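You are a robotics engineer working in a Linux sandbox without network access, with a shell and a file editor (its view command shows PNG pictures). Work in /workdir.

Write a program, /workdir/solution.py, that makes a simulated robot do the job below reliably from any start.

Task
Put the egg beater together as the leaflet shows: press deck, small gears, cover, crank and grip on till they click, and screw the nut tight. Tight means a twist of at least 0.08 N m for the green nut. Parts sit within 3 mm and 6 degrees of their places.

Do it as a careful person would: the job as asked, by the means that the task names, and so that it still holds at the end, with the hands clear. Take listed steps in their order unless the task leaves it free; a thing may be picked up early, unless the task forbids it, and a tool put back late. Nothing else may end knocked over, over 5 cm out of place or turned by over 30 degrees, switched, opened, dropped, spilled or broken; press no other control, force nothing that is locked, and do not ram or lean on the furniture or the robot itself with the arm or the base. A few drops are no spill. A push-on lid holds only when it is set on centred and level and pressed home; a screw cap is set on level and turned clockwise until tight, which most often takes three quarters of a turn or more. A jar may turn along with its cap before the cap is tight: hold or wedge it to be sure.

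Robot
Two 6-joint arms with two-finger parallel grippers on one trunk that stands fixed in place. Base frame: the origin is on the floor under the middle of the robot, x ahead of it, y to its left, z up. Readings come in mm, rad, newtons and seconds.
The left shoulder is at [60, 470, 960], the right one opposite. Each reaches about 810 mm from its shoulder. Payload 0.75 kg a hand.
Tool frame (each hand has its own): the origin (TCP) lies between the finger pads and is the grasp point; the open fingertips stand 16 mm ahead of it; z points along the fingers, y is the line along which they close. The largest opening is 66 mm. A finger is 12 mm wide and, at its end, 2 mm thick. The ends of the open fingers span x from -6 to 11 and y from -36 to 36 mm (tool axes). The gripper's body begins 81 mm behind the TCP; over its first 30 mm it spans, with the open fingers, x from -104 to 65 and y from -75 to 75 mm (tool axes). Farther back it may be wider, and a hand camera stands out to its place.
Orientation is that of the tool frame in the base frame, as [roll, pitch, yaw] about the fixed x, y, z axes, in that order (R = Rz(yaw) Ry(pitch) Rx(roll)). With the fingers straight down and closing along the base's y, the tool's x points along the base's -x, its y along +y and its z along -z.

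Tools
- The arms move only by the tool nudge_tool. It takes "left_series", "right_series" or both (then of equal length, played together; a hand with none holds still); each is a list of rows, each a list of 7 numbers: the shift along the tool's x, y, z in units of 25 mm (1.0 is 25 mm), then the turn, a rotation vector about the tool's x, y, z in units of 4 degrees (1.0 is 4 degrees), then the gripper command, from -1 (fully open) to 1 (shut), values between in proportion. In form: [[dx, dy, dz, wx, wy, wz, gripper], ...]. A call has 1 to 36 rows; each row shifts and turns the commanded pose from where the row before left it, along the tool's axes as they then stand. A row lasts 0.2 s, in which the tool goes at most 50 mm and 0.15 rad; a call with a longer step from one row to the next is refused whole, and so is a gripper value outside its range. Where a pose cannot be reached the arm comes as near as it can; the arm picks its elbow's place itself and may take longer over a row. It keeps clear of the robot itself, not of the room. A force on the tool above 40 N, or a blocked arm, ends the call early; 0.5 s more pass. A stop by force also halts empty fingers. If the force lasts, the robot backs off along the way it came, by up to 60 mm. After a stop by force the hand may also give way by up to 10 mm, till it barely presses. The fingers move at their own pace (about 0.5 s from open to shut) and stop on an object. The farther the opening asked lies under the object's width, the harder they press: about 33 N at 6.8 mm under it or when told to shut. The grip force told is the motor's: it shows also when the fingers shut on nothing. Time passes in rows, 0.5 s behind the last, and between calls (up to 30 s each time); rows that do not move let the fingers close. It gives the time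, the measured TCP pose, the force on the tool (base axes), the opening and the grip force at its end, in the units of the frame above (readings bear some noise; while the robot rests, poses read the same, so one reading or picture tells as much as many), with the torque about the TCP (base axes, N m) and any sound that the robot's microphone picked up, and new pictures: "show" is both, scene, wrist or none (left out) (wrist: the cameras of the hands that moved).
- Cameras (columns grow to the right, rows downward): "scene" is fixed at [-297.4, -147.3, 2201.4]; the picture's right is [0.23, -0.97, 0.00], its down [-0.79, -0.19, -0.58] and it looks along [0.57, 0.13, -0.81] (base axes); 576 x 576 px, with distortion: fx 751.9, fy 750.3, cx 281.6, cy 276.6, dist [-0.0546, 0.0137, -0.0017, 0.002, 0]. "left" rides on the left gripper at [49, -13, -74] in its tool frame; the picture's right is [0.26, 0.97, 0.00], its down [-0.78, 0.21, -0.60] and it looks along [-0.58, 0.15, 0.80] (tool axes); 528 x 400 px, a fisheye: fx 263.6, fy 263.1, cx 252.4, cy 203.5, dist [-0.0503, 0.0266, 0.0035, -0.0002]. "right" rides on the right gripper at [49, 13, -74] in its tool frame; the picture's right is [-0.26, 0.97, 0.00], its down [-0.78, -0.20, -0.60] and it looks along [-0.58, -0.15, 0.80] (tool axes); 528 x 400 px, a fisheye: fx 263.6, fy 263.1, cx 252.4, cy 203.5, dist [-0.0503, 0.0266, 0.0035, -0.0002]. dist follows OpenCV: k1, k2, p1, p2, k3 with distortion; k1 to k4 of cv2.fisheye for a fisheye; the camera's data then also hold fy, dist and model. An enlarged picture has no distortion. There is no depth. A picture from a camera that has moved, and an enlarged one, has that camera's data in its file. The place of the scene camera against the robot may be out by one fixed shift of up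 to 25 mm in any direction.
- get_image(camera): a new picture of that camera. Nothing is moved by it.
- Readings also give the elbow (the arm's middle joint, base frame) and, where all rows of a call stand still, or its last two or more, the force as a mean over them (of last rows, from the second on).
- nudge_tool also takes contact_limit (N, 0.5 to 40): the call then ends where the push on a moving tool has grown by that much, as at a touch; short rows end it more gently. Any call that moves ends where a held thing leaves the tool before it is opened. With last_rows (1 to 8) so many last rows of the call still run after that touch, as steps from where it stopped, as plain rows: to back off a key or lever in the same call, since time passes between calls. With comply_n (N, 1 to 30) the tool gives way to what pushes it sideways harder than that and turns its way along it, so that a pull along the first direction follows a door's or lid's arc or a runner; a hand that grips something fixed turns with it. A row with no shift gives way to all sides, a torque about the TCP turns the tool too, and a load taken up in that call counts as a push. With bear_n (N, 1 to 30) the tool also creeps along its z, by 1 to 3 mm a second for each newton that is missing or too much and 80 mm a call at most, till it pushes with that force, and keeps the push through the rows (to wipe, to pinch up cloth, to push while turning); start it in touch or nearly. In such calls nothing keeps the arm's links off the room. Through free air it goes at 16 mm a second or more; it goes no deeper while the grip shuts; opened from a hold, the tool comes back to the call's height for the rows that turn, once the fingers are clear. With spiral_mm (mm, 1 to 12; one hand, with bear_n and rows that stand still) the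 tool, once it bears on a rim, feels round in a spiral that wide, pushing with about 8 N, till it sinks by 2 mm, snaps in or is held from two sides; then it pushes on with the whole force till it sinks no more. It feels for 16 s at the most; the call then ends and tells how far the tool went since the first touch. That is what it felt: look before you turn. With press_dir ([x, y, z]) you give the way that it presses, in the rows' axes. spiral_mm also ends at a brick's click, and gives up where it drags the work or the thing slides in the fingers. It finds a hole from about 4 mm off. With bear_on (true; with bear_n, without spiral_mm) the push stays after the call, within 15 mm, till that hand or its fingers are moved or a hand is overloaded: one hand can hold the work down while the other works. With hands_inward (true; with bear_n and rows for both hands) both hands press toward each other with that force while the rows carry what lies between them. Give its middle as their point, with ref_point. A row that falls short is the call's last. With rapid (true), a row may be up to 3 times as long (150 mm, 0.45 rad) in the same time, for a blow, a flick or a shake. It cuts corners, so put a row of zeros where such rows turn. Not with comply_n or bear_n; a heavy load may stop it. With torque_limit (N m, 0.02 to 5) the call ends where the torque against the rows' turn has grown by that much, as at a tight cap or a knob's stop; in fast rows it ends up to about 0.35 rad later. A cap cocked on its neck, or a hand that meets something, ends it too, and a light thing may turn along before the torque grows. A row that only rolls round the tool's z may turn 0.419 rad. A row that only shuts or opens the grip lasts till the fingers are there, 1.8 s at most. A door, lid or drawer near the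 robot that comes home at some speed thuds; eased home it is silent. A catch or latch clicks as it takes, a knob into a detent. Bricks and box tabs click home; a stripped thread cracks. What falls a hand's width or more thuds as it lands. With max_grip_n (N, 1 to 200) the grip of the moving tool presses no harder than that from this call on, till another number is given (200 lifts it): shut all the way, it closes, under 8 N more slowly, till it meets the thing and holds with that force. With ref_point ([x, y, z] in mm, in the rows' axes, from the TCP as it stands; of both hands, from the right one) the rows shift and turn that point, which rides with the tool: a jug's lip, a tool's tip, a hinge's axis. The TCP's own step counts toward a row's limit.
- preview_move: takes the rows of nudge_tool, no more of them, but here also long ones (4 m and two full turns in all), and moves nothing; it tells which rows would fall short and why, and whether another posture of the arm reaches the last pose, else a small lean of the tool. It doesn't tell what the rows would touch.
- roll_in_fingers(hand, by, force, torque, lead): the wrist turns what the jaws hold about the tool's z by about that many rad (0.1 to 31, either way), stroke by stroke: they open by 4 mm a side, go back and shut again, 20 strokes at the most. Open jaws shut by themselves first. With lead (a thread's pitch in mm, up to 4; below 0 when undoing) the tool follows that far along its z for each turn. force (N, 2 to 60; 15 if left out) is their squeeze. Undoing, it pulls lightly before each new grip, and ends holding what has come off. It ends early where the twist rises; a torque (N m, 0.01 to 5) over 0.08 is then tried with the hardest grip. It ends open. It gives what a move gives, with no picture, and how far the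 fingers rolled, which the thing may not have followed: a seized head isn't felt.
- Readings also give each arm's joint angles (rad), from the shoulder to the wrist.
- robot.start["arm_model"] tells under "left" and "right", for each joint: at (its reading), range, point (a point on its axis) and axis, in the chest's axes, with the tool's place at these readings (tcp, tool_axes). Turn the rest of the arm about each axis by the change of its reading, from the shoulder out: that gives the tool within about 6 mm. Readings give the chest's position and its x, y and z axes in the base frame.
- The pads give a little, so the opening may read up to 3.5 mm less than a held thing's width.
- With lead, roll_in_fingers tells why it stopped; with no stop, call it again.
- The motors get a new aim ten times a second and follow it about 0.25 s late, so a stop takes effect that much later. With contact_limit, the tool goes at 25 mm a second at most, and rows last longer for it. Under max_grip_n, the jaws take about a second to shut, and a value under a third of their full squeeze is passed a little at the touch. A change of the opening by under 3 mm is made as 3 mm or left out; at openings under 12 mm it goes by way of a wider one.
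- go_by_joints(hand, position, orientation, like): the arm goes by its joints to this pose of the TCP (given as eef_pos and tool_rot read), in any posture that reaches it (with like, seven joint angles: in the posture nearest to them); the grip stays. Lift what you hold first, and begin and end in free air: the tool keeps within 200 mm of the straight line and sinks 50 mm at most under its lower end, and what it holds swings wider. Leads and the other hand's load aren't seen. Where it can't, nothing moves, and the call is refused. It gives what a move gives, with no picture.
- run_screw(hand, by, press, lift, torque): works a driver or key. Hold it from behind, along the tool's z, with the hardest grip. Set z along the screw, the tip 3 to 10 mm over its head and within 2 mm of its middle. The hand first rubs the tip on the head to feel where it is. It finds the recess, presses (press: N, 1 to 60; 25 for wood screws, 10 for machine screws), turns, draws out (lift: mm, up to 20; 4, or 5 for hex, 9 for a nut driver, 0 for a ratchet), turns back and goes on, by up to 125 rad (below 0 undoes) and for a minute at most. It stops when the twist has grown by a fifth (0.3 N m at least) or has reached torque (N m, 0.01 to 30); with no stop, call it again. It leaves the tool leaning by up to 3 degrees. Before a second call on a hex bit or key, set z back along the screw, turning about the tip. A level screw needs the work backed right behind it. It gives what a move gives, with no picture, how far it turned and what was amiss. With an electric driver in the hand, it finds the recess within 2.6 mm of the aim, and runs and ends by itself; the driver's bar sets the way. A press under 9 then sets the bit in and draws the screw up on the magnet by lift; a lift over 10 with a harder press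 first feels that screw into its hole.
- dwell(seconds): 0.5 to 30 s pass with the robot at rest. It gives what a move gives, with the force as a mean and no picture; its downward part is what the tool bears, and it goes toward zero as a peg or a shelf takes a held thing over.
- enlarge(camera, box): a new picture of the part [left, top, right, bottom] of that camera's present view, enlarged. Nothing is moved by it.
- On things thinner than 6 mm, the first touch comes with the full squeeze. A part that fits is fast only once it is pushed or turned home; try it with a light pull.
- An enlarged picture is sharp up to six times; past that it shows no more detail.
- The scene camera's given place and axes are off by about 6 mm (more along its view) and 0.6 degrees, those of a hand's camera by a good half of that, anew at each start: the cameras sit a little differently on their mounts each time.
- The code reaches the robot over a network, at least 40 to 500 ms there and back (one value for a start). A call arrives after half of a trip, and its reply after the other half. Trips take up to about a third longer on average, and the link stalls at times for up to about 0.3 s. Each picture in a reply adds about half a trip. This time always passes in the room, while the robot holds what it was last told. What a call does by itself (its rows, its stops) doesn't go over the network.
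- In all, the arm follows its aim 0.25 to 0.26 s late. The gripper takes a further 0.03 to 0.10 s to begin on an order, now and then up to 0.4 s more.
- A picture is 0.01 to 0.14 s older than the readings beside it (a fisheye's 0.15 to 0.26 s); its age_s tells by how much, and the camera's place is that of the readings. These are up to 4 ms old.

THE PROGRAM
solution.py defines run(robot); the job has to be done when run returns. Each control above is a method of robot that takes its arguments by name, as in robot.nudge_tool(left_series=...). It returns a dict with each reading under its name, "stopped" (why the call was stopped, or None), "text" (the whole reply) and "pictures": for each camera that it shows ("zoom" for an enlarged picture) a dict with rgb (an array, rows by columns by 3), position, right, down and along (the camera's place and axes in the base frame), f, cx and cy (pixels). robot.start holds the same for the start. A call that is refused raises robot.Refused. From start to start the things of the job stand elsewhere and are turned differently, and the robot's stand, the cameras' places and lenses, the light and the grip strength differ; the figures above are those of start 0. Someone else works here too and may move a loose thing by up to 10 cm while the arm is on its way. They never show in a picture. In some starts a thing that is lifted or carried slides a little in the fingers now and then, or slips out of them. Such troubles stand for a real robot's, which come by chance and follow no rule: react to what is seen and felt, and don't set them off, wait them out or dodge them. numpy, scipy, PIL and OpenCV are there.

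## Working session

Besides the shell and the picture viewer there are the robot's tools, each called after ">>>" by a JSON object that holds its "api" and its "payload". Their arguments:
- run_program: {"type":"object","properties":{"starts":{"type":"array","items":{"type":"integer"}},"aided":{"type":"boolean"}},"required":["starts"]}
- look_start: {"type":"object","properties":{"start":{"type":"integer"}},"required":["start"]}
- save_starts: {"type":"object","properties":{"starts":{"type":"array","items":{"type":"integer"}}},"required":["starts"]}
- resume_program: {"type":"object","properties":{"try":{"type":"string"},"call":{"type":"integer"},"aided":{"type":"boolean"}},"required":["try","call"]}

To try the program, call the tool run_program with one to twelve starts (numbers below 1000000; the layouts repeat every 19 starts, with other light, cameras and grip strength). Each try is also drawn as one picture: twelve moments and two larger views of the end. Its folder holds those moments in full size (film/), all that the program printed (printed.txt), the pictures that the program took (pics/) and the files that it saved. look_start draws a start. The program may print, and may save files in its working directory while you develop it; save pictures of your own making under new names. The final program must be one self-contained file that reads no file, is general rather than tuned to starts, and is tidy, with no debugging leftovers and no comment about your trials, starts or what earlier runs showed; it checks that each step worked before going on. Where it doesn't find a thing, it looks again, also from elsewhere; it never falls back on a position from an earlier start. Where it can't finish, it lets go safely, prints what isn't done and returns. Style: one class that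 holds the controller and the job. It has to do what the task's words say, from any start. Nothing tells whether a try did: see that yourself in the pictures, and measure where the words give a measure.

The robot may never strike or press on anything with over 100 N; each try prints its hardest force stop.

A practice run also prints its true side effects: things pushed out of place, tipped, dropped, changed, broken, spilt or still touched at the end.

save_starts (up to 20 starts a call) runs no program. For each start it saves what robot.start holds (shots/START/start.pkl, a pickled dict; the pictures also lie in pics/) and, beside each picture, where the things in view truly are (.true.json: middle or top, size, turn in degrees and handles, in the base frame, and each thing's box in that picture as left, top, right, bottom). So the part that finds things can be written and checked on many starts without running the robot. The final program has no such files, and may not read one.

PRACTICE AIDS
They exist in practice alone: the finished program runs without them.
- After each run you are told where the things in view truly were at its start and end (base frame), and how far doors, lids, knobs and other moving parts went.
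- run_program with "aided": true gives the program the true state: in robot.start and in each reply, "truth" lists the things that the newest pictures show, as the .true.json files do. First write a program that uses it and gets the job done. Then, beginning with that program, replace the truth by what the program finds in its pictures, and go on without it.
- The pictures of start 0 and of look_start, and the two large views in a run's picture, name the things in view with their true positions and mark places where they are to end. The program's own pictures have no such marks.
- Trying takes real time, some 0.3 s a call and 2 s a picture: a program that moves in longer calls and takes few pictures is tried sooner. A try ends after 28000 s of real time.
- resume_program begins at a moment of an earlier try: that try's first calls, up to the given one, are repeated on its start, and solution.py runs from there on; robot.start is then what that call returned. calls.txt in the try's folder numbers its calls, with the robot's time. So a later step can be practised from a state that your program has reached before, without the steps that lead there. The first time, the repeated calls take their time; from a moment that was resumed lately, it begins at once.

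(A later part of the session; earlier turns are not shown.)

```bash
cd /workdir; cat src/a_head.py src/e_nut.py src/f_job.py
```

```text
"""Assemble the egg beater: whisks, deck, drive gear, small gears, cover, crank, grip and nut.

Lengths are mm and angles rad. The arms calibrate themselves on the worktop's grain; all poses
are then true ones, as the hand cameras see them.
"""
from contextlib import suppress
from types import SimpleNamespace as Record

import cv2
import numpy as np
from scipy.spatial import cKDTree
from scipy.spatial.transform import Rotation

HANDS = ("left", "right")
OTHER = {"left": "right", "right": "left"}
MOVING = [0, 1, 3, 4, 5, 6]
TOP = 900.0
UP = np.array([0.0, 0.0, 1.0])
STAR = np.r_[np.eye(3), -np.eye(3)]
DEG = np.pi / 180
SPINS = np.arange(0, 360, 10) * DEG


def turn(vector):
    """The rotation matrix of a rotation vector."""
    return cv2.Rodrigues(np.asarray(vector, float))[0]


def turn_of(matrix):
    """The rotation vector of a rotation matrix."""
    return Rotation.from_matrix(matrix).as_rotvec()


def apart(pose, other):
    """The shift and the turn that lead from the other pose to this one."""
    return np.r_[pose[0] - other[0], turn_of(pose[1] @ other[1].T)]


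def unit(v):
    return v / np.maximum(np.linalg.norm(v, axis=-1, keepdims=True), 1e-12)


def square_up(matrix):
    u, _, vt = np.linalg.svd(matrix)
    return u @ vt


def wrap(angle, period=2 * np.pi):
    return (angle + period / 2) % period - period / 2


def among(thing, things):
    return any(thing is other for other in things)


def heading(angle):
    return np.array([np.cos(angle), np.sin(angle), 0.0])


def bearing(v):
    return np.arctan2(v[1], v[0])


def righting(axis):
    """The least turn that makes an axis point straight up."""
    return turn(unit(np.cross(axis, UP)) * np.arccos(np.clip(axis[2], -1, 1)))


def leaning(lean, azimuth, roll=0.0):
    """Tool axes with the fingers leaning from straight down toward the azimuth."""
    z = np.sin(lean) * heading(azimuth) - np.cos(lean) * UP
    y = heading(azimuth + np.pi / 2)
    return np.c_[np.cross(y, z), y, z] @ turn([0, 0, roll])


def to_pixels(view, local):
    """Pixels of points that are given in a camera's own axes."""
    x, y, z = local[..., 0], local[..., 1], local[..., 2]
    if view.dist is None:
        scale = 1 / np.maximum(z, 1e-3)
    else:
        radius = np.hypot(x, y) + 1e-9
        angle = np.arctan2(radius, z)
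        scale = angle * np.polyval([*view.dist[::-1], 1], angle ** 2) / radius
    return np.stack([x * scale, y * scale], -1) * view.focal + view.centre


def to_rays(view, pixels):
    """Unit rays through pixels, in the camera's own axes."""
    flat = (np.asarray(pixels, float) - view.centre) / view.focal
    if view.dist is None:
        return unit(np.concatenate([flat, np.ones_like(flat[..., :1])], -1))
    radius = np.linalg.norm(flat, axis=-1, keepdims=True) + 1e-9
    angle = radius
    for _ in range(10):
        angle = radius / np.polyval([*view.dist[::-1], 1], angle ** 2)
    return np.concatenate([flat / radius * np.sin(angle), np.cos(angle)], -1)


def project(view, points):
    return to_pixels(view, (np.asarray(points, float) - view.place) @ view.axes)


def on_level(view, pixels, height):
    """Where the rays through pixels meet a level plane."""
    rays = to_rays(view, pixels) @ view.axes.T
    return view.place + rays * ((height - view.place[2]) / rays[..., 2:])


def sample(image, pixels, outside=0):
    pixels = pixels.astype(np.float32)
    return cv2.remap(image, pixels[..., 0], pixels[..., 1], cv2.INTER_LINEAR,
                     borderMode=cv2.BORDER_CONSTANT, borderValue=(outside,) * 4)


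def blur(image, sigma):
    return cv2.GaussianBlur(image, (0, 0), sigma)


def widen(mask, size):
    return cv2.dilate(mask.astype(np.uint8), np.ones((size, size), np.uint8)) > 0


# The part of the worktop that is mapped, one cell to the millimetre.
GRID = np.stack([*np.mgrid[180:720, -620:460], np.full((540, 1080), TOP)], -1).astype(float)
CELLS = GRID[::2, ::2]

# Spreads of an arm's errors: joint zeros, sag, base shift, camera shift, camera turn, base tilt.
ERROR_SPREAD = np.r_[[4 * DEG] * 6, [0.3 * DEG] * 3, [6.0] * 3, [4.0] * 3, [0.4 * DEG] * 5]

# Poses from which the worktop is surveyed: the TCP, then lean, azimuth and roll in degrees.
SURVEY = {
    "left": [(270, 370, 1130, -5, 0, 0), (330, 330, 1130, 15, -15, 0), (300, 260, 1120, -5, -10, 0),
             (330, 210, 1110, 20, -60, -35), (340, 70, 1110, 5, -20, 0),
             (420, 60, 1085, 42, -55, 0), (400, 170, 1090, 35, -25, 25), (330, 150, 1120, 12, -90, -30)],
    "right": [(300, -340, 1110, -5, 0, 0), (360, -400, 1090, 22, 20, 40), (300, -130, 1110, 0, 0, 0),
              (380, -250, 1100, 20, 0, -10), (430, -110, 1070, 42, 50, 0), (420, -260, 1050, 40, 60, 25),
              (350, -90, 1100, 18, 85, 25)],
}
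PARK = {"left": np.array([250.0, 330.0, 1170.0]), "right": np.array([270.0, -370.0, 1150.0])}

# Reading less command of each joint while it turns backward and forward, and how that grows with
# the level distance of the TCP from the joint.
PLAY = np.array([[0.18, 0.2, 0.9, 0.12, 0.2, 0.22], [-0.15, -0.2, -0.08, -0.18, -0.27, -0.2]]) * DEG
SAG = np.array([[0, 4.05, 0, 2.5, 1.8, 0], [0, 0.7, 0, 2.5, 1.8, 0]]) * DEG / 1000
# Turns of the joints that are too small to matter, and the joints' stiffness in N mm a rad.
STILL = np.array([0.015, 0.04, 0.03, 0.08, 0.04, 0.1]) * DEG
STIFFNESS = np.array([190.0, 265.0, 250.0, 25.0, 95.0, 25.0]) * 1000
# How far the wrist may be from the shoulder.
REACH = 596.0

# For each part: how high above its foot it is held and its width there; the height of its foot over
# the worktop when it is home, when it first meets what it goes on, and when it is brought over the
# beater; whether it clicks.
PARTS = {kind: Record(**dict(zip(("height", "width", "seat", "gate", "entry", "clicks"), row))) for kind, *row in (
    ("jar", 0, 0, 0, 0, 0, False),
    ("whisk", 82, 6, 9, 24, 102, False),
    ("deck", 33, 10, 84, 109, 124, True),
    ("drive", 19, 20, 97.6, 155.5, 165, False),
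    ("gear", 10, 14, 98, 117, 130, True),
    ("cover", 26, 32, 97.6, 134, 162, True),
    ("crank", 2.5, 28, 132, 155.5, 165, True),
    ("grip", 7, 18, 140, 159, 168, True),
    ("nut", 4, 26, 150.7, 155.5, 166, False))}
# How each part looks from above: its tint and the spread of that, the radius that it fills and the
# radius beyond which it ends.
LOOKS = {kind: Record(**dict(zip(("tint", "spread", "inner", "outer"), row))) for kind, *row in (
    ("deck", (-0.24, 0.11, 0.95), (0.15, 0.15, 0.3), 62, 70),
    ("cover", (0.75, 0.04, 0.25), (0.24, 0.2, 0.55), 48, 58),
    ("jar", (0.27, 0.05, 0.12), (0.13, 0.1, 0.35), 60, 68),
    ("rack", (-0.02, -0.23, 0.3), (0.14, 0.09, 0.35), 24, 62),
    ("crank", (-0.24, 0.11, 0.95), (0.15, 0.15, 0.35), 12, 48),
    ("drive", (-0.65, 0.65, -0.15), (0.25, 0.25, 0.7), 14, 32),
    ("gear", (0.0, -1.1, 0.15), (0.25, 0.35, 0.7), 7, 16),
    ("nut", (-0.7, -0.57, 0.4), (0.25, 0.25, 0.7), 10, 19),
    ("grip", (0.85, 0.0, 0.0), (0.22, 0.2, 0.5), 8, 22),
    ("whisk", (-0.2, 0.1, 0.6), (0.15, 0.15, 0.35), 14, 62))}
# How a part may rest on the worktop if not upright: the tilt of its axis and the height of its foot.
RESTS = {"grip": [(87 * DEG, 9.15)], "whisk": [(93 * DEG, 22.0)]}
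# The least share of a part's edges that a fit has to find in whole pictures and in enlarged ones.
SEEN, PLAIN = 0.3, 0.4
# How far from the model's edges a fit looks for those seen, round by round.
WIDTHS = np.geomspace(1.2, 0.11, 13)
# The pushes, in newtons, with which a part is eased on, slid down its pin and made to click, and
# with which the beater is held down.
EASY, GUIDED, FIRM, STEADY = 3.0, 8.0, 31.0, 14.0
# The height of the nut's foot over the worktop when it has been screwed down on the crank.
SCREWED = 145.0
# The steps in which the nut is turned, and the shifts and turns by which the hand may stray meanwhile.
NOTCH = 10 * DEG
SLACK = np.array([0.3, 0.3, np.inf, 0.2 * DEG, 0.2 * DEG, np.inf])


class Trouble(Exception):
    """A step cannot be finished."""


    # ---- Screwing the nut ----

    def plan_twist(self, nut, site):
        """The hand that turns the nut, and its grasps along the longest stroke that it has room for."""
        seated = part("nut", self.spot(site, SCREWED))
        best = Record(merit=-np.inf)
        for hand in HANDS:
            for lean in np.array([45, 50, 55, 60]) * DEG:
                run = []
                for aside in np.arange(6, -7, -1) * NOTCH:
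                    grasp = lean, self.azimuth(hand, nut.place) + aside, 0
                    clear = self.ease(hand, *self.grasp_pose(seated, grasp), nut, 14, 16) > -np.inf
                    run = run + [grasp] if clear else []
                    if len(run) > 3 and len(run) - lean > best.merit:
                        best = Record(merit=len(run) - lean, hand=hand, grasps=run)
        if best.merit == -np.inf:
            raise Trouble("there is no room to turn the nut")
        return best.hand, best.grasps

    def gauge(self, hand, nut, site):
        """Fit the beater and the nut on it to an enlarged picture; how far the nut is over its seat."""
        views = [self.zoom(hand, np.r_[part_points(nut), nut.place + 25 * STAR], 2)]
        beater = [thing for thing in self.built if thing is not nut]
        search(views, beater + [nut], self.things, (5, 5, 0))
        search(views, [nut], self.things, (0.4, 0.4, 1.2), yaws(np.pi / 6, 0.04))
        whole = fit(views, [(beater + [nut], nut.place, [2, 2, 1, 0.005, 0.005, 0.03])], self.things, WIDTHS[:8])
        found = fit(views, [([nut], nut.place, [0.05, 0.05, 0.5, 0, 0, 0.05]),
                            (beater, nut.place, [0.05, 0.05, 0.5, 0, 0, 0.03])], self.things, WIDTHS[4:])
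        self.show("gauge", views, [nut, *beater], found)
        if min(share(whole), share(found[0])) < SEEN:
            raise Trouble("the nut is not where it should be")
        height = nut.place[2] - self.spot(site, SCREWED)[2]
        nut.place = self.spot(site, SCREWED + height)
        return height

    def spy(self, hand):
        """Fit the beater to an enlarged picture; the place of its crank and the way that points."""
        (crank,), (grip,) = self.every("crank"), self.every("grip")
        views = [self.zoom(hand, np.r_[part_points(crank), part_points(grip)], 18)]
        search(views, self.built, self.things, (4, 4, 0), axes=views[0].axes)
        search(views, self.built, self.things, (0.8, 0.8, 0), yaws(0.6, 0.025), views[0].axes, crank.place)
        found = fit(views, [(self.built, crank.place, [1, 1, 1, 0.003, 0.003, 0.03])], self.things, WIDTHS[:8])
        self.show("crank", views, [crank, *self.built], found)
        if share(found) < SEEN:
            raise Trouble("the beater is not where it was")
        return np.r_[crank.place[:2], bearing(crank.axes[:, 0])]

    def orbit(self, hand, nut, home, trims):
        """Carry the fingers clockwise round the nut, bearing down, and yield the twist after each notch.

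        What the hand strays from the nut's axis goes into the trims, one for each notch, which serve
        the next stroke too. A beater that has crept from its home is steered back.
        """
        joints, (tcp, tool) = self.joints(hand), self.pose(hand)
        hold = (nut.place - tcp) @ tool * [1, 0, 1]
        pivot = tcp + tool @ hold
        back = unit((home - pivot) * [1, 1, 0]) * np.clip(np.linalg.norm((home - pivot)[:2]) / 3 - 2, 0, 2)
        for notch, trim in enumerate(trims):
            centre = pivot + back * notch / len(trims)
            turns = [turn(-max(notch - early, 0) * NOTCH * UP) @ tool for early in (2 / 3, 1 / 3, 0)]
            tilted = [turn(trim[3:]) @ axes for axes in turns]
            path = self.line(hand, joints, [(centre + trim[:3] - axes @ hold, axes) for axes in tilted], 99)
            lags = self.lags(hand, joints)
            lag = np.where(path[-1] < joints, *lags) if notch else lags.mean(0)
            pushes = np.linspace(STEADY if notch else STEADY / 3, STEADY, 3)
            if not self.send(hand, [step - lag - self.bend(hand, step, push) for step, push in zip(path, pushes)]):
                raise Trouble(f"the {hand} hand was stopped: {self.reading['stopped']}")
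            joints = path[-1]
            miss = np.concatenate(self.miss(hand, centre - turns[-1] @ hold, turns[-1], hold))
            trims[notch:] += 0.4 * (miss - np.clip(miss, -SLACK, SLACK))
            lever = (self.pose(hand)[0] - centre) / 1000
            twist = (self.reading[hand + "_wrist_torque"] + np.cross(lever, self.reading[hand + "_wrist_force"]))[2]
            self.trace_twist(hand, miss, twist, trim)
            yield twist

    def stroke(self, hand, nut, grasp, home, trims, watchful):
        """Take the nut and turn it by one stroke; True if, while watched, the beater begins to turn with it.

        The hand's push holds the jar on the worktop against a twist well over the one that is asked for.
        """
        self.settle(hand, *self.grasp_pose(nut, grasp), 0.6)
        try:
            if abs(self.set_grip(hand, 0) - PARTS["nut"].width + 1) > 3.4:
                raise Trouble(f"the nut is not in the {hand} hand")
            seen = []
            for twist in self.orbit(hand, nut, home, trims):
                if watchful:
                    seen.append(self.spy(OTHER[hand]))
                    *shift, spin = seen[-3:][0] - seen[-1]
                    if wrap(spin) - np.linalg.norm(shift) / 64 > 7 * DEG:
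                        return True
            return False
        finally:
            self.relax(hand)
            self.set_grip(hand, 38)

    def tighten(self, nut, site):
        """Screw the nut down, stroke by stroke, until it is so tight that it takes the beater along."""
        hand, grasps = self.plan_twist(nut, site)
        poses = [self.grasp_pose(nut, grasp) for grasp in grasps]
        self.arms[hand].grip = 1 - 38 / 33
        at = len(poses) // 2
        self.travel(hand, *self.raised(hand, *poses[at], poses[at][0][2] + 20)[-1])
        self.watch(OTHER[hand], nut.place, poses)
        height = self.gauge(hand, nut, site)
        home, trims = nut.place, np.zeros((len(grasps), 6))
        for _ in range(400 // len(grasps)):
            self.move(hand, *[self.grasp_pose(nut, grasp) for grasp in grasps[at::-1]], step=60, rest=1)
            height, at = min(height, self.gauge(hand, nut, site)), -1
            self.trace_stroke(hand, nut, nut.place[2] - self.spot(site, SCREWED)[2])
            if self.stroke(hand, nut, grasps[0], home, trims, height < 1.3):
                return self.let_go(hand, 0)
        raise Trouble("the nut does not get tight")

    def trace_twist(self, *_):
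        pass

    trace_stroke = trace_twist

    # ---- The job ----

    def seats(self, thing, site):
        """The poses that a part may have on its site."""
        spec, spins = PARTS[thing.kind], SPINS
        if thing.kind == "deck":
            spins = bearing(site[0].axes[:, 0]) - bearing(thing.axes[:, 0]) + np.array([0, np.pi])
        goals = self.goals(thing, self.spot(site, spec.seat), spins, spec.entry - spec.seat)
        if thing.kind == "crank":
            nearer = min(HANDS, key=lambda hand: np.linalg.norm(site[0].place - self.arms[hand].shoulder))
            aside = -100 * DEG if nearer == "left" else 100 * DEG
            for goal in goals:
                goal.merit = -(wrap(bearing(goal.axes[:, 0]) - aside) / (20 * DEG)) ** 2
        return goals

    def fetch(self, thing, site):
        """Take a part, unless it is in hand, and bring it over its site; the hand that holds it."""
        for hand, arm in self.arms.items():
            if arm.load is thing:
                self.bring(hand, site, arm.goal.axes)
                return hand
        if not among(thing, self.things):
            raise Trouble(f"the {thing.kind} is not seen")
        for _ in range(5):
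            way = self.plan(thing, lambda thing: self.seats(thing, site))
            print("PLAN", thing.kind, way.hand, np.round(np.array(way.grasp) / DEG), way.goal.rise, round(way.ease, 1))
            self.arms[way.hand].goal = way.goal
            if self.take_up(way.hand, thing, way.grasp):
                if way.goal.rise:
                    return self.fetch(thing, site)
                self.put_down(way.hand, way.goal)
        raise Trouble(f"the {thing.kind} cannot be taken the right way round")

    def note_home(self, thing, site):
        """Count a part to the beater, and stop looking for edges that are now hidden or may have turned."""
        thing.place = self.spot(site, PARTS[thing.kind].seat)
        thing.axes = righting(thing.axes[:, 2]) @ thing.axes
        if thing.kind == "deck":
            for other in self.built:
                other.floor = 97 - PARTS[other.kind].seat
        if thing.kind in ("drive", "gear"):
            thing.floor = 9
        if not among(thing, self.built):
            self.built.append(thing)

    def put_on(self, thing, site):
        """Fetch a part, set it on its site, let it go and make sure that it is home."""
        if among(thing, self.built):
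            return
        spec = PARTS[thing.kind]
        hand = self.fetch(thing, site)
        self.set_on(hand, site)
        self.let_go(hand)
        try:
            self.sight(hand, thing, site, 3)
            offset = thing.place - self.spot(site, spec.seat)
            print("home?", np.round(offset, 1))
            if np.linalg.norm(offset * [0.6, 0.6, 1]) > 2.5 or thing.axes[2, 2] < np.cos(5 * DEG):
                raise Trouble(f"the {thing.kind} is not home")
            self.note_home(thing, site)
        finally:
            if spec.clicks:
                self.note_home(thing, site)
        self.trace_done(thing)

    def persist(self, step, *arguments):
        """Do a step; if it goes wrong, look at everything anew, each time from elsewhere, and try again."""
        for attempt in range(6):
            try:
                if attempt:
                    self.take_stock(self.survey(attempt - 1))
                return step(*arguments)
            except Trouble as trouble:
                print(f"{trouble}; looking again")
                self.trace_trouble()
                last = trouble
        raise last

    def put_both_on(self, things, sites):
        """Set two like parts on their sites, each on the one that suits it better."""
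        def worth(order):
            return sum(max(self.choose(thing, self.seats(thing, site)).ease, -20)
                       for thing, site in zip(order, sites))
        for thing, site in zip(max(things, things[::-1], key=worth), sites):
            self.persist(self.put_on, thing, site)

    def get_ready(self):
        """Calibrate both arms and find the parts."""
        for hand in HANDS:
            self.synchronise(hand, self.joints(hand) - self.lags(hand, self.joints(hand))[0])
        for attempt in range(4):
            try:
                views = self.survey(attempt)
                self.calibrate(views)
                self.trace_survey(views)
                return self.take_stock(views)
            except Trouble as trouble:
                print(f"{trouble}; looking again")
                last = trouble
        raise last

    def assemble(self):
        (jar,), (deck,), (crank,), whisks = map(self.every, ("jar", "deck", "crank", "whisk"))
        pins = [(jar, x) for x in SIDES]
        pins.sort(key=lambda pin: -np.linalg.norm(self.spot(pin, 0) - self.arms["left"].shoulder))
        self.put_both_on(whisks, pins)
        self.persist(self.put_on, deck, (jar, 0))
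        for whisk in whisks:
            self.centre(whisk)
        self.persist(self.put_on, *self.every("drive"), (deck, 0))
        self.put_both_on(self.every("gear"), [(whisk, 0) for whisk in whisks])
        self.persist(self.put_on, *self.every("cover"), (deck, 0))
        self.persist(self.put_on, crank, (deck, 0))
        self.persist(self.put_on, *self.every("grip"), (crank, 50))
        self.persist(self.put_on, *self.every("nut"), (deck, 0))
        self.persist(self.tighten, *self.every("nut"), (deck, 0))

    def wind_up(self):
        """Put down whatever is still held, and draw both hands clear."""
        for hand, arm in self.arms.items():
            try:
                if arm.load is not None:
                    self.put_away(hand)
                self.park(hand)
            except Trouble as trouble:
                print(f"While clearing up, {trouble}.")

    def work(self):
        try:
            self.get_ready()
            self.assemble()
            print("The egg beater is together and its nut is tight.")
        except Trouble as trouble:
            missing = [thing.kind for thing in self.parts if thing.kind != "rack" and not among(thing, self.built)]
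            print(f"Given up, as {trouble}. Not put on: {', '.join(missing) or 'nothing'}. The nut is not tight.")
        self.wind_up()

    def trace_done(self, *_):
        pass

    trace_trouble = trace_survey = trace_shared = trace_done
```

```bash
cd /workdir; cat src/b_arm.py src/b_plan.py
```

```text
class EggBeater:
    """The controller of both arms and the job that they do."""

    def __init__(self, robot):
        self.robot = robot
        self.reading = robot.start
        self.sounds = []
        self.parts = [part(kind, GRID[0, 0]) for kind in (
            "jar", "deck", "cover", "rack", "crank", "drive", "gear", "gear", "nut", "grip", "whisk", "whisk")]
        self.built = self.parts[:1]
        self.things = []
        self.arms = {hand: self.make_arm(hand) for hand in HANDS}
        self.take(robot.start)

    # ---- Kinematics ----

    def make_arm(self, hand):
        model = self.reading["arm_model"][hand]
        chest = np.array(self.reading["chest position"])
        points = np.array(model["point"])[MOVING] + chest
        place, axes = self.read_pose(hand)
        picture = self.reading["pictures"][hand]
        view = square_up(np.c_[picture["right"], picture["down"], picture["along"]])
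        return Record(zero=np.array(model["at"])[MOVING], limits=np.array(model["range"])[MOVING],
                      points=points, axes=unit(np.array(model["axis"])[MOVING]),
                      tcp=np.array(model["tcp"]) + chest,
                      tool=square_up(np.array(model["tool_axes"]).T), shoulder=points[1],
                      errors=np.zeros(len(ERROR_SPREAD)), play=PLAY.copy(), command=None,
                      joints=None, grip=-1.0, load=None, hold=None,
                      mount=((picture["position"] - place) @ axes, axes.T @ view))

    def forward(self, hand, joints):
        """The TCP, the tool axes and the Jacobian of the ideal arm."""
        arm = self.arms[hand]
        rotation, shift = np.eye(3), np.zeros(3)
        points, axes = np.empty((6, 3)), np.empty((6, 3))
        for i in range(6):
            points[i], axes[i] = rotation @ arm.points[i] + shift, rotation @ arm.axes[i]
            step = turn(arm.axes[i] * (joints[i] - arm.zero[i]))
            shift = shift + rotation @ (arm.points[i] - step @ arm.points[i])
            rotation = rotation @ step
        tcp = rotation @ arm.tcp + shift
        return tcp, rotation @ arm.tool, np.r_[np.cross(axes, tcp - points).T, axes.T]

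    def true_forward(self, hand, joints, errors=None):
        """As forward, but for the real arm at these joint readings."""
        errors = self.arms[hand].errors if errors is None else errors
        bent = joints + errors[:6]
        bent[[1, 2, 4]] -= errors[6:9] * self.forward(hand, joints)[2][2, [1, 2, 4]] / 300
        tcp, axes, jacobian = self.forward(hand, bent)
        shoulder, tilt = self.arms[hand].shoulder, turn([*errors[18:20], 0])
        return shoulder + errors[9:12] + tilt @ (tcp - shoulder), tilt @ axes, jacobian

    def inverse(self, hand, place, axes, joints, model=None):
        """The joint readings, near the given ones, for a pose; None if it is out of reach."""
        limits = self.arms[hand].limits
        for _ in range(40):
            *pose, jacobian = (model or self.true_forward)(hand, joints)
            miss = apart((place, axes), pose)
            if np.abs(miss * [1, 1, 1, 200, 200, 200]).max() < 0.01:
                inside = (joints > limits[:, 0] + 0.04) & (joints < limits[:, 1] - 0.04)
                return joints if inside.all() else None
            step = np.linalg.lstsq(jacobian, miss, rcond=None)[0]
            joints = joints + step * min(1, 0.3 / np.abs(step).max())
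        return None

    def posture(self, hand, place, axes, spare=1):
        """The joint readings, roughly, for a pose; None if it is out of reach or leaves too little to spare."""
        arm = self.arms[hand]
        upper, fore = arm.points[2] - arm.shoulder, arm.points[4] - arm.points[2]
        wrist = self.wrist(hand, place, axes)
        a, b, c = np.linalg.norm([upper, fore, wrist], axis=1)
        if not 200 < c < REACH + 7 - 4 * spare:
            return None
        ahead = unit((upper + fore) * [1, 1, 0])
        first, second = (np.arctan2(link[2], link @ ahead) for link in (upper, fore))
        rise = np.arcsin(wrist[2] / c) + np.arccos((a * a + c * c - b * b) / (2 * a * c))
        bend = np.arccos((c * c - a * a - b * b) / (2 * a * b))
        sense = arm.axes[0, 2]
        joints = np.r_[arm.zero[:3] + [sense * wrap(bearing(wrist) - bearing(ahead)), first - rise,
                                       bend - first + second], 0, 0, 0]
        straight = self.forward(hand, joints)[1]
        joints[3:] = Rotation.from_matrix(straight.T @ axes).as_euler("ZYZ") * [sense, 1, sense]
        joints = joints - arm.errors[:6]
        inside = (joints > arm.limits[:, 0] + 0.1 * spare) & (joints < arm.limits[:, 1] - 0.1 * spare)
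        return joints if inside.all() and joints[4] > (7 + 6 * spare) * DEG else None

    def read_pose(self, hand):
        return (np.array(self.reading[hand + "_eef_pos"]),
                Rotation.from_euler("xyz", self.reading[hand + "_tool_rot"]).as_matrix())

    def joints(self, hand):
        return self.arms[hand].joints

    def pose(self, hand):
        return self.true_forward(hand, self.joints(hand))[:2]

    def azimuth(self, hand, place):
        return bearing(place - self.arms[hand].shoulder)

    def wrist(self, hand, place, axes):
        """Where the wrist is at this pose, from the shoulder."""
        arm = self.arms[hand]
        return place - np.linalg.norm(arm.tcp - arm.points[4]) * axes[:, 2] - arm.shoulder - arm.errors[9:12]

    def stretch(self, hand, place, axes):
        return np.linalg.norm(self.wrist(hand, place, axes))

    # ---- Motion ----

    def listen(self, reply):
        self.sounds += [line for line in reply["text"].splitlines() if line.startswith("heard")]

    def take(self, reply):
        """Note a reply's sounds and its joint angles, refined by the finer reading of the TCP."""
        self.reading = reply
        weight = np.array([0.01, 0.01, 0.01, 1, 1, 1])
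        self.listen(reply)
        for hand, arm in self.arms.items():
            joints = np.array(reply[hand + "_joint angles"])[MOVING]
            *pose, jacobian = self.forward(hand, joints)
            miss = apart(self.read_pose(hand), pose) * weight
            system = np.r_[jacobian * weight[:, None], np.eye(6)]
            arm.joints = joints + np.linalg.lstsq(system, np.r_[miss, np.zeros(6)], rcond=None)[0]
            if arm.load is not None:
                tcp, tool = self.pose(hand)
                arm.load.place, arm.load.axes = tcp + tool @ arm.hold[0], tool @ arm.hold[1]

    def synchronise(self, hand, command):
        """Give the arm, in free air, an absolute command close by, so that its command is known."""
        place, axes = self.forward(hand, command)[:2]
        with suppress(self.robot.Refused):
            self.take(self.robot.go_by_joints(
                hand=hand, position=place.tolist(), like=self.reading[hand + "_joint angles"],
                orientation=Rotation.from_matrix(axes).as_euler("xyz").tolist()))
        self.arms[hand].command = command

    def rows(self, hand, commands):
        """The rows that take the arm's command through these joint angles."""
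        arm = self.arms[hand]
        place, axes = self.forward(hand, arm.command)[:2]
        rows = []
        for command in commands:
            goal, goal_axes = self.forward(hand, command)[:2]
            spin = turn_of(axes.T @ goal_axes)
            count = 1 + int(max(np.linalg.norm(goal - place) / 48, np.linalg.norm(spin) / 0.145))
            for _ in range(count):
                shift = axes.T @ (goal - place) / count
                rows.append([*(shift / 25), *(spin / count / (4 * DEG)), arm.grip])
                axes = axes @ turn(spin / count)
            place, arm.command = goal, command
        return [[float(value) for value in row] for row in rows]

    def send(self, hand, commands, rest=0, **options):
        """Play joint commands; False if the robot stopped them."""
        arm = self.arms[hand]
        rows = self.rows(hand, [*commands] + [commands[-1]] * rest)
        for first in range(0, len(rows), 36):
            self.take(self.robot.nudge_tool(**{hand + "_series": rows[first:first + 36]}, **options))
            if self.reading["stopped"]:
                arm.command = self.joints(hand)
                return False
        return True

    def lags(self, hand, joints):
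        """How far each joint rests from its command after turning backward and forward."""
        return self.arms[hand].play - SAG * self.forward(hand, joints)[2][2]

    def bend(self, hand, joints, push):
        """How far each joint gives way while the TCP pushes down with this force."""
        return push * self.forward(hand, joints)[2][2] / STIFFNESS

    def lead(self, hand, path):
        """Commands that make the joints follow a path in spite of their play."""
        arm = self.arms[hand]
        before = self.joints(hand)
        lag = before - arm.command
        commands = []
        for joints in path:
            change = joints - before
            lag = np.where(np.abs(change) > STILL, np.where(change < 0, *self.lags(hand, joints)), lag)
            commands.append(joints - lag)
            before = joints
        return commands

    def learn_play(self, hand, before, goal):
        """Note how each joint lags after a move from these angles toward those."""
        arm = self.arms[hand]
        now = self.joints(hand)
        for i in np.flatnonzero(np.abs(goal - before) > STILL):
            side = int(goal[i] > before[i])
            surprise = np.clip(now[i] - goal[i], -0.5 * DEG, 0.5 * DEG)
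            arm.play[side, i] += 0.7 * surprise
            arm.play[1 - side, i] += 0.2 * surprise
        arm.play += 0.05 * (PLAY - arm.play)

    def follow(self, hand, path, rest=0):
        """Take the joints along a path in free air."""
        before = path[-2] if len(path) > 1 else self.joints(hand)
        done = self.send(hand, self.lead(hand, path), rest)
        self.check_hold(hand)
        if not done:
            raise Trouble(f"the {hand} hand was stopped: {self.reading['stopped']}")
        if np.linalg.norm(self.pose(hand)[0] - self.true_forward(hand, path[-1])[0]) > 35:
            raise Trouble(f"the {hand} hand fell short")
        self.learn_play(hand, before, path[-1])

    def line(self, hand, joints, poses, step):
        """Joint angles from the given ones along straight lines through poses of the true tool."""
        place, axes = self.true_forward(hand, joints)[:2]
        path = []
        for goal, goal_axes in poses:
            spin = turn_of(goal_axes @ axes.T)
            count = 1 + int(max(np.linalg.norm(goal - place), 300 * np.linalg.norm(spin)) / step)
            for share in np.arange(1, count + 1) / count:
                joints = self.inverse(hand, place + (goal - place) * share, turn(spin * share) @ axes, joints)
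                if joints is None:
                    raise Trouble(f"the {hand} hand cannot reach {np.round(goal)}")
                path.append(joints)
            place, axes = goal, goal_axes
        return path

    def move(self, hand, *poses, step=12.0, rest=0):
        """Go straight through poses in free air."""
        self.follow(hand, self.line(hand, self.joints(hand), poses, step), rest)

    def swing(self, hand, start, goal):
        """Joint angles between two postures, at a gentle pace."""
        jacobian = self.forward(hand, (start + goal) / 2)[2]
        change = goal - start
        count = 2 + int(max(np.linalg.norm(jacobian[:3] @ change) / 30, np.abs(change).max() / 0.11))
        shares = np.arange(1, count + 1) / count
        return list(start + np.outer(shares - np.sin(2 * np.pi * shares) / (4 * np.pi), change))

    def miss(self, hand, place, axes, point=np.zeros(3)):
        """How far a point of the tool is from where this pose puts it, and the turn missing."""
        tcp, tool = self.pose(hand)
        return place + axes @ point - tcp - tool @ point, turn_of(axes @ tool.T)

    def settle(self, hand, place, axes, within=0.5, point=np.zeros(3)):
        """Go to a pose close by, and correct until a point of the tool is within so much of its place."""
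        for attempt in range(8):
            shift, spin = self.miss(hand, place, axes, point)
            error = max(np.linalg.norm(shift * [1, 1, 0.4]), np.linalg.norm(spin) / (1.5 * DEG))
            if error < within * (1 + 0.1 * attempt):
                break
            self.move(hand, (place, axes))

    def set_grip(self, hand, opening, force=200):
        """Open the fingers to a width, or shut them with opening 0."""
        arm = self.arms[hand]
        arm.grip = float(np.clip(1 - opening / 33, -1, 1))
        self.send(hand, [arm.command], rest=1, max_grip_n=force)
        return self.opening(hand)

    def opening(self, hand):
        return self.reading[hand + "_grip_width"]

    # ---- Keeping clear ----

    def clearance(self, points, ignore=(), enough=50):
        """The least distance of points from the worktop and the things on it."""
        gap = min(enough, points[:, 2].min() - TOP)
        low, high = points.min(0) - 140, points.max(0) + 140
        carried = [arm.load for arm in self.arms.values()]
        for thing in self.things:
            if ((low < thing.place) & (thing.place < high)).all() and not among(thing, [*ignore, *carried]):
                gap = min(gap, distance_to(thing, points).min())
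        if self.things:
            hob = np.maximum(self.area.back + 12 - points[:, 0], points[:, 2] - TOP - 45)
            beyond = points[:, 1] + 0.4 * points[:, 0] - self.area.left
            leaflet = np.maximum(0.6 * (points[:, 2] - TOP - np.minimum(1.4 * beyond, 270)), 200 - points[:, 0])
            gap = min(gap, hob.min(), leaflet.min())
        return gap

    def body(self, hand, pose=None, opening=None, loaded=True):
        """Points that stand for a hand at a pose, and for what it holds."""
        arm = self.arms[hand]
        place, axes = pose or self.pose(hand)
        points = hand_points(self.opening(hand) if opening is None else opening)
        if loaded and arm.load is not None:
            points = np.r_[points, part_points(part(arm.load.kind, *arm.hold))]
        return place + points @ axes.T

    def raised(self, hand, place, axes, height):
        """Poses from this one up to a height, drawn toward the shoulder as the reach demands."""
        reach = max(REACH, self.stretch(hand, place, axes))
        poses = []
        for z in np.linspace(place[2], height, 2 + int(abs(height - place[2]) / 20))[1:]:
            spot = np.r_[place[:2], z]
            wrist = self.wrist(hand, spot, axes)
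            excess = np.hypot(*wrist[:2]) - np.sqrt(reach ** 2 - wrist[2] ** 2)
            poses.append((spot - max(excess, 0) * heading(bearing(wrist)), axes))
        return poses

    def solve(self, hand, place, axes):
        """The joint readings for a pose; None if it is out of reach."""
        joints = self.posture(hand, place, axes, 0)
        return None if joints is None else self.inverse(hand, place, axes, joints)

    def limb(self, hand, joints, opening=None):
        """Points that stand for a hand, its load and its forearm."""
        arm = self.arms[hand]
        place, axes = self.true_forward(hand, joints)[:2]
        waist, shoulder = map(turn, ((joints - arm.zero)[:, None] * arm.axes)[:2])
        elbow = arm.shoulder + waist @ shoulder @ (arm.points[2] - arm.shoulder)
        forearm = np.linspace(place - 200 * axes[:, 2], elbow, 8)[:, None] + 35 * STAR
        return np.r_[self.body(hand, (place, axes), opening)[::3], forearm.reshape(-1, 3)]

    def ascent(self, hand, joints):
        """Joint angles on the way up from a posture: straight up where that goes, else by the shoulder alone."""
        path = [joints]
        place, axes, jacobian = self.true_forward(hand, joints)
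        while place[2] < 1210:
            higher = self.inverse(hand, place + 21 * UP, axes, path[-1])
            if higher is None or np.abs(higher - path[-1]).max() > 0.17:
                higher = path[-1] + [0, 21 / jacobian[2, 1], 0, 0, 0, 0]
            path.append(higher)
            place, axes, jacobian = self.true_forward(hand, higher)
        return path

    def route(self, hand, place, axes):
        """The lowest clear way to a pose, as its room and three paths: up, across and down."""
        here = self.pose(hand)[0]
        goal = self.solve(hand, place, axes)
        if goal is None:
            raise Trouble(f"the {hand} hand cannot reach {np.round(place)}")
        other = cKDTree(self.limb(OTHER[hand], self.joints(OTHER[hand])))
        ascents = self.ascent(hand, self.joints(hand)), self.ascent(hand, goal)
        best = -np.inf, []
        for spare in range(max(map(len, ascents)))[::-1]:
            up, down = (path[:max(1, len(path) - spare)] for path in ascents)
            across = self.swing(hand, up[-1], down[-1])
            room = np.inf
            for joints in [up[-1], *across, *down, *up[1:]]:
                pose = self.true_forward(hand, joints)[:2]
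                upright = min(np.linalg.norm((pose[0] - end)[:2]) for end in (here, place)) < 3
                if not upright or among(joints, [up[-1], *across]):
                    room = min(room, self.clearance(self.body(hand, pose)))
                room = min(room, other.query(self.limb(hand, joints))[0].min() - 15)
                if room < best[0] + 1:
                    break
            if room > best[0] + 1:
                best = room, [up[1:], across, down[-2::-1]]
            if room > 22:
                break
        return best

    def travel(self, hand, place, axes, rest=0):
        """Go to a pose, over whatever is in the way."""
        room, paths = self.route(hand, place, axes)
        if room < 20 and not self.is_parked(OTHER[hand]) and self.arms[OTHER[hand]].grip < 1:
            self.park(OTHER[hand])
            room, paths = self.route(hand, place, axes)
        if room < 5:
            raise Trouble(f"no clear way for the {hand} hand to {np.round(place)}")
        up, across, down = paths
        self.follow(hand, up + across)
        if self.things:
            self.synchronise(hand, self.arms[hand].command)
        self.follow(hand, down or across[-1:], rest)

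    def is_parked(self, hand):
        return np.linalg.norm(self.pose(hand)[0] - PARK[hand]) < 40

    def park(self, hand):
        if not self.is_parked(hand):
            for path in self.route(hand, PARK[hand], leaning(10 * DEG, self.azimuth(hand, PARK[hand])))[1]:
                if path:
                    self.follow(hand, path)
```

```bash
cd /workdir; cat src/c_find.py src/d_choose.py
```

```text
    # ---- Finding the parts ----

    @staticmethod
    def layers(views, points):
        """The logarithm of the colours that each view shows at a grid of points."""
        return np.ma.array([np.log(sample(view.rgb, project(view, points)) + np.float32(8)) for view in views],
                           mask=[np.dstack([widen(~shown(view, points), 3)] * 3) for view in views])

    def balance(self, views):
        """Note the colour in which each view shows the worktop."""
        layers = self.layers(views, GRID[160:360:4, 170:900:4]).reshape(len(views), -1, 3)
        grounds = np.ma.median(layers, 1, keepdims=True)
        for _ in range(3):
            common = np.ma.median(layers - grounds, 0)
            grounds = np.ma.median(layers - common + np.ma.median(common, 0), 1, keepdims=True)
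        for view, ground in zip(views, grounds.filled(4)):
            view.ground = ground

    def tints(self, views, points):
        """Redness, blueness and lightness against the worktop, as most views show them at a grid of points."""
        layers = self.layers(views, points) - np.array([view.ground for view in views])[:, None]
        red, green, blue = np.ma.median(layers, 0).filled(-3).transpose(2, 0, 1)
        return np.dstack([red - green, blue - green, (red + green + blue) / 3]).astype(np.float32)

    def map_area(self, tints):
        """Note where the worktop begins, where the hob does and where the leaflet's foot runs."""
        bare = (np.abs(blur(tints, 1.0) + [0, 0, 0.15]) < [0.15, 0.1, 0.5]).all(2)
        x, y = CELLS[..., 0], CELLS[..., 1]
        share = bare[:, np.abs(y[0] + 130) < 320].mean(1)
        runs = np.cumsum(share < 0.33)
        rows = x[(runs == np.bincount(runs, share).argmax()) & (share >= 0.33), 0]
        rear = (x > rows[-1] - 170) & (x < rows[-1] - 10)
        bands = ((y + 0.4 * x + 1000) / 4).astype(int)[rear]
        left = 4 * np.flatnonzero(np.bincount(bands, bare[rear]) > 60)[-1] - 1000
        self.area = Record(front=rows[0], back=rows[-1] - 8, left=left - 12)

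    def inside(self, points, margin):
        """Which points are over the free strip of the worktop, by a margin."""
        x, y = points[..., 0], points[..., 1]
        return (x > self.area.front + margin) & (x < self.area.back - margin) & (y + 0.4 * x < self.area.left - margin)

    @staticmethod
    def likeness(tints, *kinds):
        """How much each cell has the colour of one of these parts, from 0 to 1."""
        return np.max([np.exp(-0.5 * (((tints - LOOKS[kind].tint) / LOOKS[kind].spread) ** 2).sum(2))
                       for kind in kinds], 0)

    @staticmethod
    def patches(likeness, looks):
        """The middles of the best few patches that fill a part's disc and leave a ring round it empty."""
        radius = np.linalg.norm(np.mgrid[-45:46, -45:46] * 2.0, axis=0)
        disc, ring = radius <= looks.inner, np.abs(radius - looks.outer - 5) < 5
        score = cv2.filter2D(likeness, -1, disc / disc.sum() - 1.5 * ring / ring.sum(),
                             borderType=cv2.BORDER_CONSTANT)
        labels = cv2.connectedComponents(np.uint8(widen(likeness > 0.3, 3)))[1]
        spots = []
        while len(spots) < 3 and score.max() > 0.2:
            peak = CELLS[np.unravel_index(score.argmax(), score.shape)]
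            near = np.linalg.norm(CELLS - peak, axis=2)
            patch = np.isin(labels, labels[near <= looks.inner]) & (labels > 0) & (near < 1.6 * looks.outer)
            spots.append(CELLS[patch].mean(0) if looks.outer > 1.5 * looks.inner and patch.any() else peak)
            score[near < 1.6 * looks.outer] = 0
        return spots

    def pin_down(self, things, views, reach, spins=(UP * 0,)):
        """Fit parts that stand together to the nearest whole pictures; the share of their edges that was found."""
        spot = middle(things[0])
        near = sorted((view for view in views if shown(view, spot[None])[0]),
                      key=lambda view: np.linalg.norm(view.place - spot))[:7]
        if len(near) < 2:
            return 0.0
        scene = self.things + [thing for thing in things if not among(thing, self.things)]
        if len(spins) > 1:
            search(near, things, scene, (reach, reach, 0), spins)
        search(near, things, scene, (reach, reach, 0))
        found = fit(near, [(things, spot, [3, 3, 0.3, 0, 0, 0.1])], scene, np.geomspace(2, 0.8, 5), 1.5)
        self.show("pin", near[:0], things, found)
        return share(found)

    def key(self, things, views, height):
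        """Turn parts to the two marks, pins or holes, that they have at a height."""
        pivot = things[0].place
        angles = np.arange(360) * DEG
        rings = np.array([[radius * heading(angle) + height * UP for angle in angles] for radius in (28, 30, 32)])
        tints = self.tints(views, pivot + rings).mean(0)
        odd = np.linalg.norm((tints - np.median(tints, 0)) * [2, 2, 1], axis=1)
        odd = blur(np.tile(odd[:180] + odd[180:], 3)[None], 10)[0, 180:360]
        spin = wrap(angles[odd.argmax()] - bearing(things[0].axes[:, 0]), np.pi)
        for thing in things:
            displace(thing, 0, spin * UP, pivot)

    def find_beater(self, views):
        """Find the jar with all that is on it."""
        jar = self.built[0]
        decked, cranked = (among(*self.every(kind), self.built) for kind in ("deck", "crank"))
        height, kinds = (93, ("deck", "cover")) if decked else (7, ("jar",))
        likeness = self.likeness(self.tints(views, CELLS + height * UP), *kinds) * self.inside(CELLS, -20)
        for spot in self.patches(likeness, LOOKS[kinds[0]]):
            shift = spot - jar.place
            for thing in self.built:
                thing.place = thing.place + shift
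            self.pin_down(self.built, views, 10, yaws(2 * np.pi * cranked, 0.1))
            if not cranked:
                self.key(self.built, views, height + 5 * decked)
            if self.pin_down(self.built, views, 2) > SEEN:
                return
        raise Trouble("the jar is not seen")

    def find(self, thing, views, tints, least=SEEN):
        """Find a part on the worktop by its colour and its edges; False if it is not seen."""
        free = self.inside(CELLS, 0)
        for other in self.things:
            free &= distance_to(other, CELLS.reshape(-1, 3) + 3 * UP).reshape(free.shape) > 8
        best = 0.0
        for spot in self.patches(self.likeness(tints, thing.kind) * free, LOOKS[thing.kind]):
            for tilt, height in [(0, 0), *RESTS.get(thing.kind, ())]:
                roll = turn(SHAPES[thing.kind].period / 2 * (tilt > 0) * UP)
                guess = part(thing.kind, spot + height * UP, turn([0, tilt, 0]) @ roll)
                guess.place[:2] += (spot - middle(guess))[:2]
                span = 2 * np.pi if tilt else {"crank": 2 * np.pi, "rack": np.pi}.get(thing.kind, 0)
                merit = self.pin_down([guess], views, 10, yaws(span, 0.15))
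                if merit > best:
                    best, thing.place, thing.axes = merit, guess.place, guess.axes
            if best > 0.55:
                break
        if thing.kind == "deck":
            self.key([thing], views, 13)
        return best > least

    def find_whisk(self, whisk, views):
        """Find a whisk on a pin of the rack or, if it has fallen, on the worktop; False if it is not seen."""
        for rack in self.every("rack"):
            for x in (-38, 38):
                whisk.place, whisk.axes = rack.place + rack.axes @ [x, 0, 14], rack.axes
                taken = any(np.linalg.norm(other.place - whisk.place) < 20 for other in self.things)
                if not taken and self.pin_down([whisk], views, 4, yaws(np.pi / 3, 0.1)) > 0.4:
                    return True
        return self.find(whisk, views, self.tints(views, CELLS + 20 * UP), 0.48)

    def every(self, kind):
        return [thing for thing in self.parts if thing.kind == kind]

    def take_stock(self, views):
        """Find the beater in a survey's views and, if both hands took part, all that is still loose."""
        self.balance(views)
        if len({view.hand for view in views}) < 2:
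            return self.find_beater(views)
        tints = self.tints(views, CELLS + 7 * UP)
        self.map_area(tints)
        self.things = list(self.built)
        self.find_beater(views)
        for thing in self.parts:
            if not among(thing, self.things):
                if self.find_whisk(thing, views) if thing.kind == "whisk" else self.find(thing, views, tints):
                    self.things.append(thing)


    # ---- Choosing a grasp ----

    @staticmethod
    def grasp_pose(thing, grasp):
        """The tool's pose for a grasp, which is (lean, azimuth, roll); if the part lies, the azimuth is a tilt."""
        lean, azimuth, roll = grasp
        spot = thing.place + PARTS[thing.kind].height * thing.axes[:, 2]
        if not is_lying(thing):
            axes = leaning(lean, azimuth)
            return spot + heading(azimuth) - axes @ TIP, axes
        axes = turn(azimuth * thing.axes[:, 2]) @ leaning(lean, bearing(-thing.axes[:, 2]), roll)
        depth = min(9.0, spot[2] - TOP - 3.3 - 16 * abs(azimuth)) - 6 * abs(np.sin(lean))
        return spot - depth * UP - axes @ (TIP - [6, 0, 0]), axes

    def grasps(self, hand, thing):
        """The ways in which a hand might take a part."""
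        if is_lying(thing):
            return [(lean * DEG, tilt * DEG, roll) for lean in range(-50, 56, 5) for roll in (0, np.pi)
                    for tilt in ((0, -10, 10) if lean in (-15, 0, 15) else (0,))]
        azimuths = (round(self.azimuth(hand, thing.place) / (10 * DEG)) + np.arange(-8, 9)) * 10 * DEG
        if thing.kind == "crank":
            azimuths = azimuths[np.abs(wrap(azimuths - bearing(thing.axes[:, 0]), np.pi)) < 30 * DEG]
        return [(lean * DEG, azimuth, 0) for lean in range(30, 66, 5) for azimuth in azimuths]

    def ease(self, hand, place, axes, thing, rise, margin):
        """How well a hand that holds a part comes down to a pose: 0 at best, -inf if not at all."""
        stretch = self.stretch(hand, place + rise * UP, axes)
        if stretch > REACH or any(self.posture(hand, place + z * UP, axes) is None for z in (0, rise)):
            return -np.inf
        points = [place + z * UP + hand_points(PARTS[thing.kind].width + spare) @ axes.T
                  for z, spare in ((0, 0), (0, margin), (12, margin), (25, margin))]
        room = self.clearance(np.concatenate(points), [thing], 12)
        if room < 1.5:
            return -np.inf
        aside = axes[:, 2] @ heading(self.azimuth(hand, place) + np.pi / 2) / 0.45
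        return -(aside ** 2 + 6 / room - 0.5 + (max(stretch - 540, 0) / 45) ** 2)

    def choose(self, thing, goals, known=None):
        """The best way to carry a part to one of the goals, each of which has a merit of its own."""
        known = {} if known is None else known
        best = Record(ease=-np.inf)
        for hand in HANDS:
            picks = []
            for grasp in self.grasps(hand, thing):
                place, axes = self.grasp_pose(thing, grasp)
                failures = sum(side == hand and np.abs(wrap(np.subtract(grasp, old))).max() < 12 * DEG
                               for side, old in thing.tried)
                tilted = is_lying(thing) and grasp[1] != 0
                picks.append((0.5 * self.ease(hand, place, axes, thing, 20, 12) - failures - tilted, grasp))
            for ease, grasp in sorted(picks, reverse=True):
                if ease <= best.ease:
                    break
                place, axes = self.grasp_pose(thing, grasp)
                for goal in goals:
                    spin = goal.axes @ thing.axes.T
                    pose = goal.place + spin @ (place - thing.place), spin @ axes
                    merit = ease + goal.merit
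                    if goal.rise > 0:
                        merit -= ((pose[1][2, 2] + 0.67) / 0.26) ** 2 + 9 * (pose[1][2, 0] > 0)
                    key = (hand, *np.round(pose[0]), *np.round(20 * pose[1].ravel()))
                    if merit > best.ease and key not in known:
                        known[key] = self.ease(hand, *pose, thing, goal.rise or 20, 4)
                    if merit > best.ease and merit + known[key] > best.ease:
                        best = Record(ease=merit + known[key], hand=hand, grasp=grasp, goal=goal)
        return best

    @staticmethod
    def goals(thing, place, spins, rise):
        """Poses of a part at a place, turned by these spins; upright if it is to come down from a rise."""
        axes = righting(thing.axes[:, 2]) @ thing.axes if rise else thing.axes
        return [Record(place=place, axes=turn(spin * UP) @ axes, rise=rise, merit=0.0) for spin in spins]

    def free_spots(self, thing):
        """Places among the parts' first ones where a part could be put down, the handiest first."""
        spots = [thing.place] * bool(thing.place[2] < TOP + 12)
        grid = GRID[::35, ::35].reshape(-1, 3)
        grid = grid[self.inside(grid, 45)] + (thing.place[2] - TOP) * is_lying(thing) * UP
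        for spot in sorted(grid, key=lambda spot: np.linalg.norm(spot[:2] - [370, 0])):
            points = part_points(part(thing.kind, spot + 30 * UP, thing.axes))
            if self.clearance(np.r_[points, points - 8 * UP] * [1, 1, 0] + (TOP + 25) * UP, [thing]) >= 25:
                spots.append(spot)
        return spots

    def plan(self, thing, goals_of):
        """The best way to carry a part to its goal or, if there is no good one, to a handier place."""
        known = {}
        direct = self.choose(thing, goals_of(thing), known)
        best = Record(ease=direct.ease + 3)
        keyed = is_lying(thing) or thing.kind in ("deck", "crank")
        for spot in self.free_spots(thing)[:12]:
            if best.ease > -5:
                break
            for spins in np.arange(0, 360, 30)[:, None] * DEG if keyed else [SPINS]:
                stops = self.goals(thing, spot, spins, 0)
                first = self.choose(thing, stops)
                if first.ease > best.ease:
                    was, thing.place, thing.axes = (thing.place, thing.axes), spot, first.goal.axes
                    first.ease = 0.3 * first.ease + self.choose(thing, goals_of(thing), known).ease
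                    thing.place, thing.axes = was
                    best = max(best, first, key=lambda way: way.ease)
        if best.ease == -np.inf:
            raise Trouble(f"the {thing.kind} cannot be reached")
        return best if hasattr(best, "hand") else direct
```

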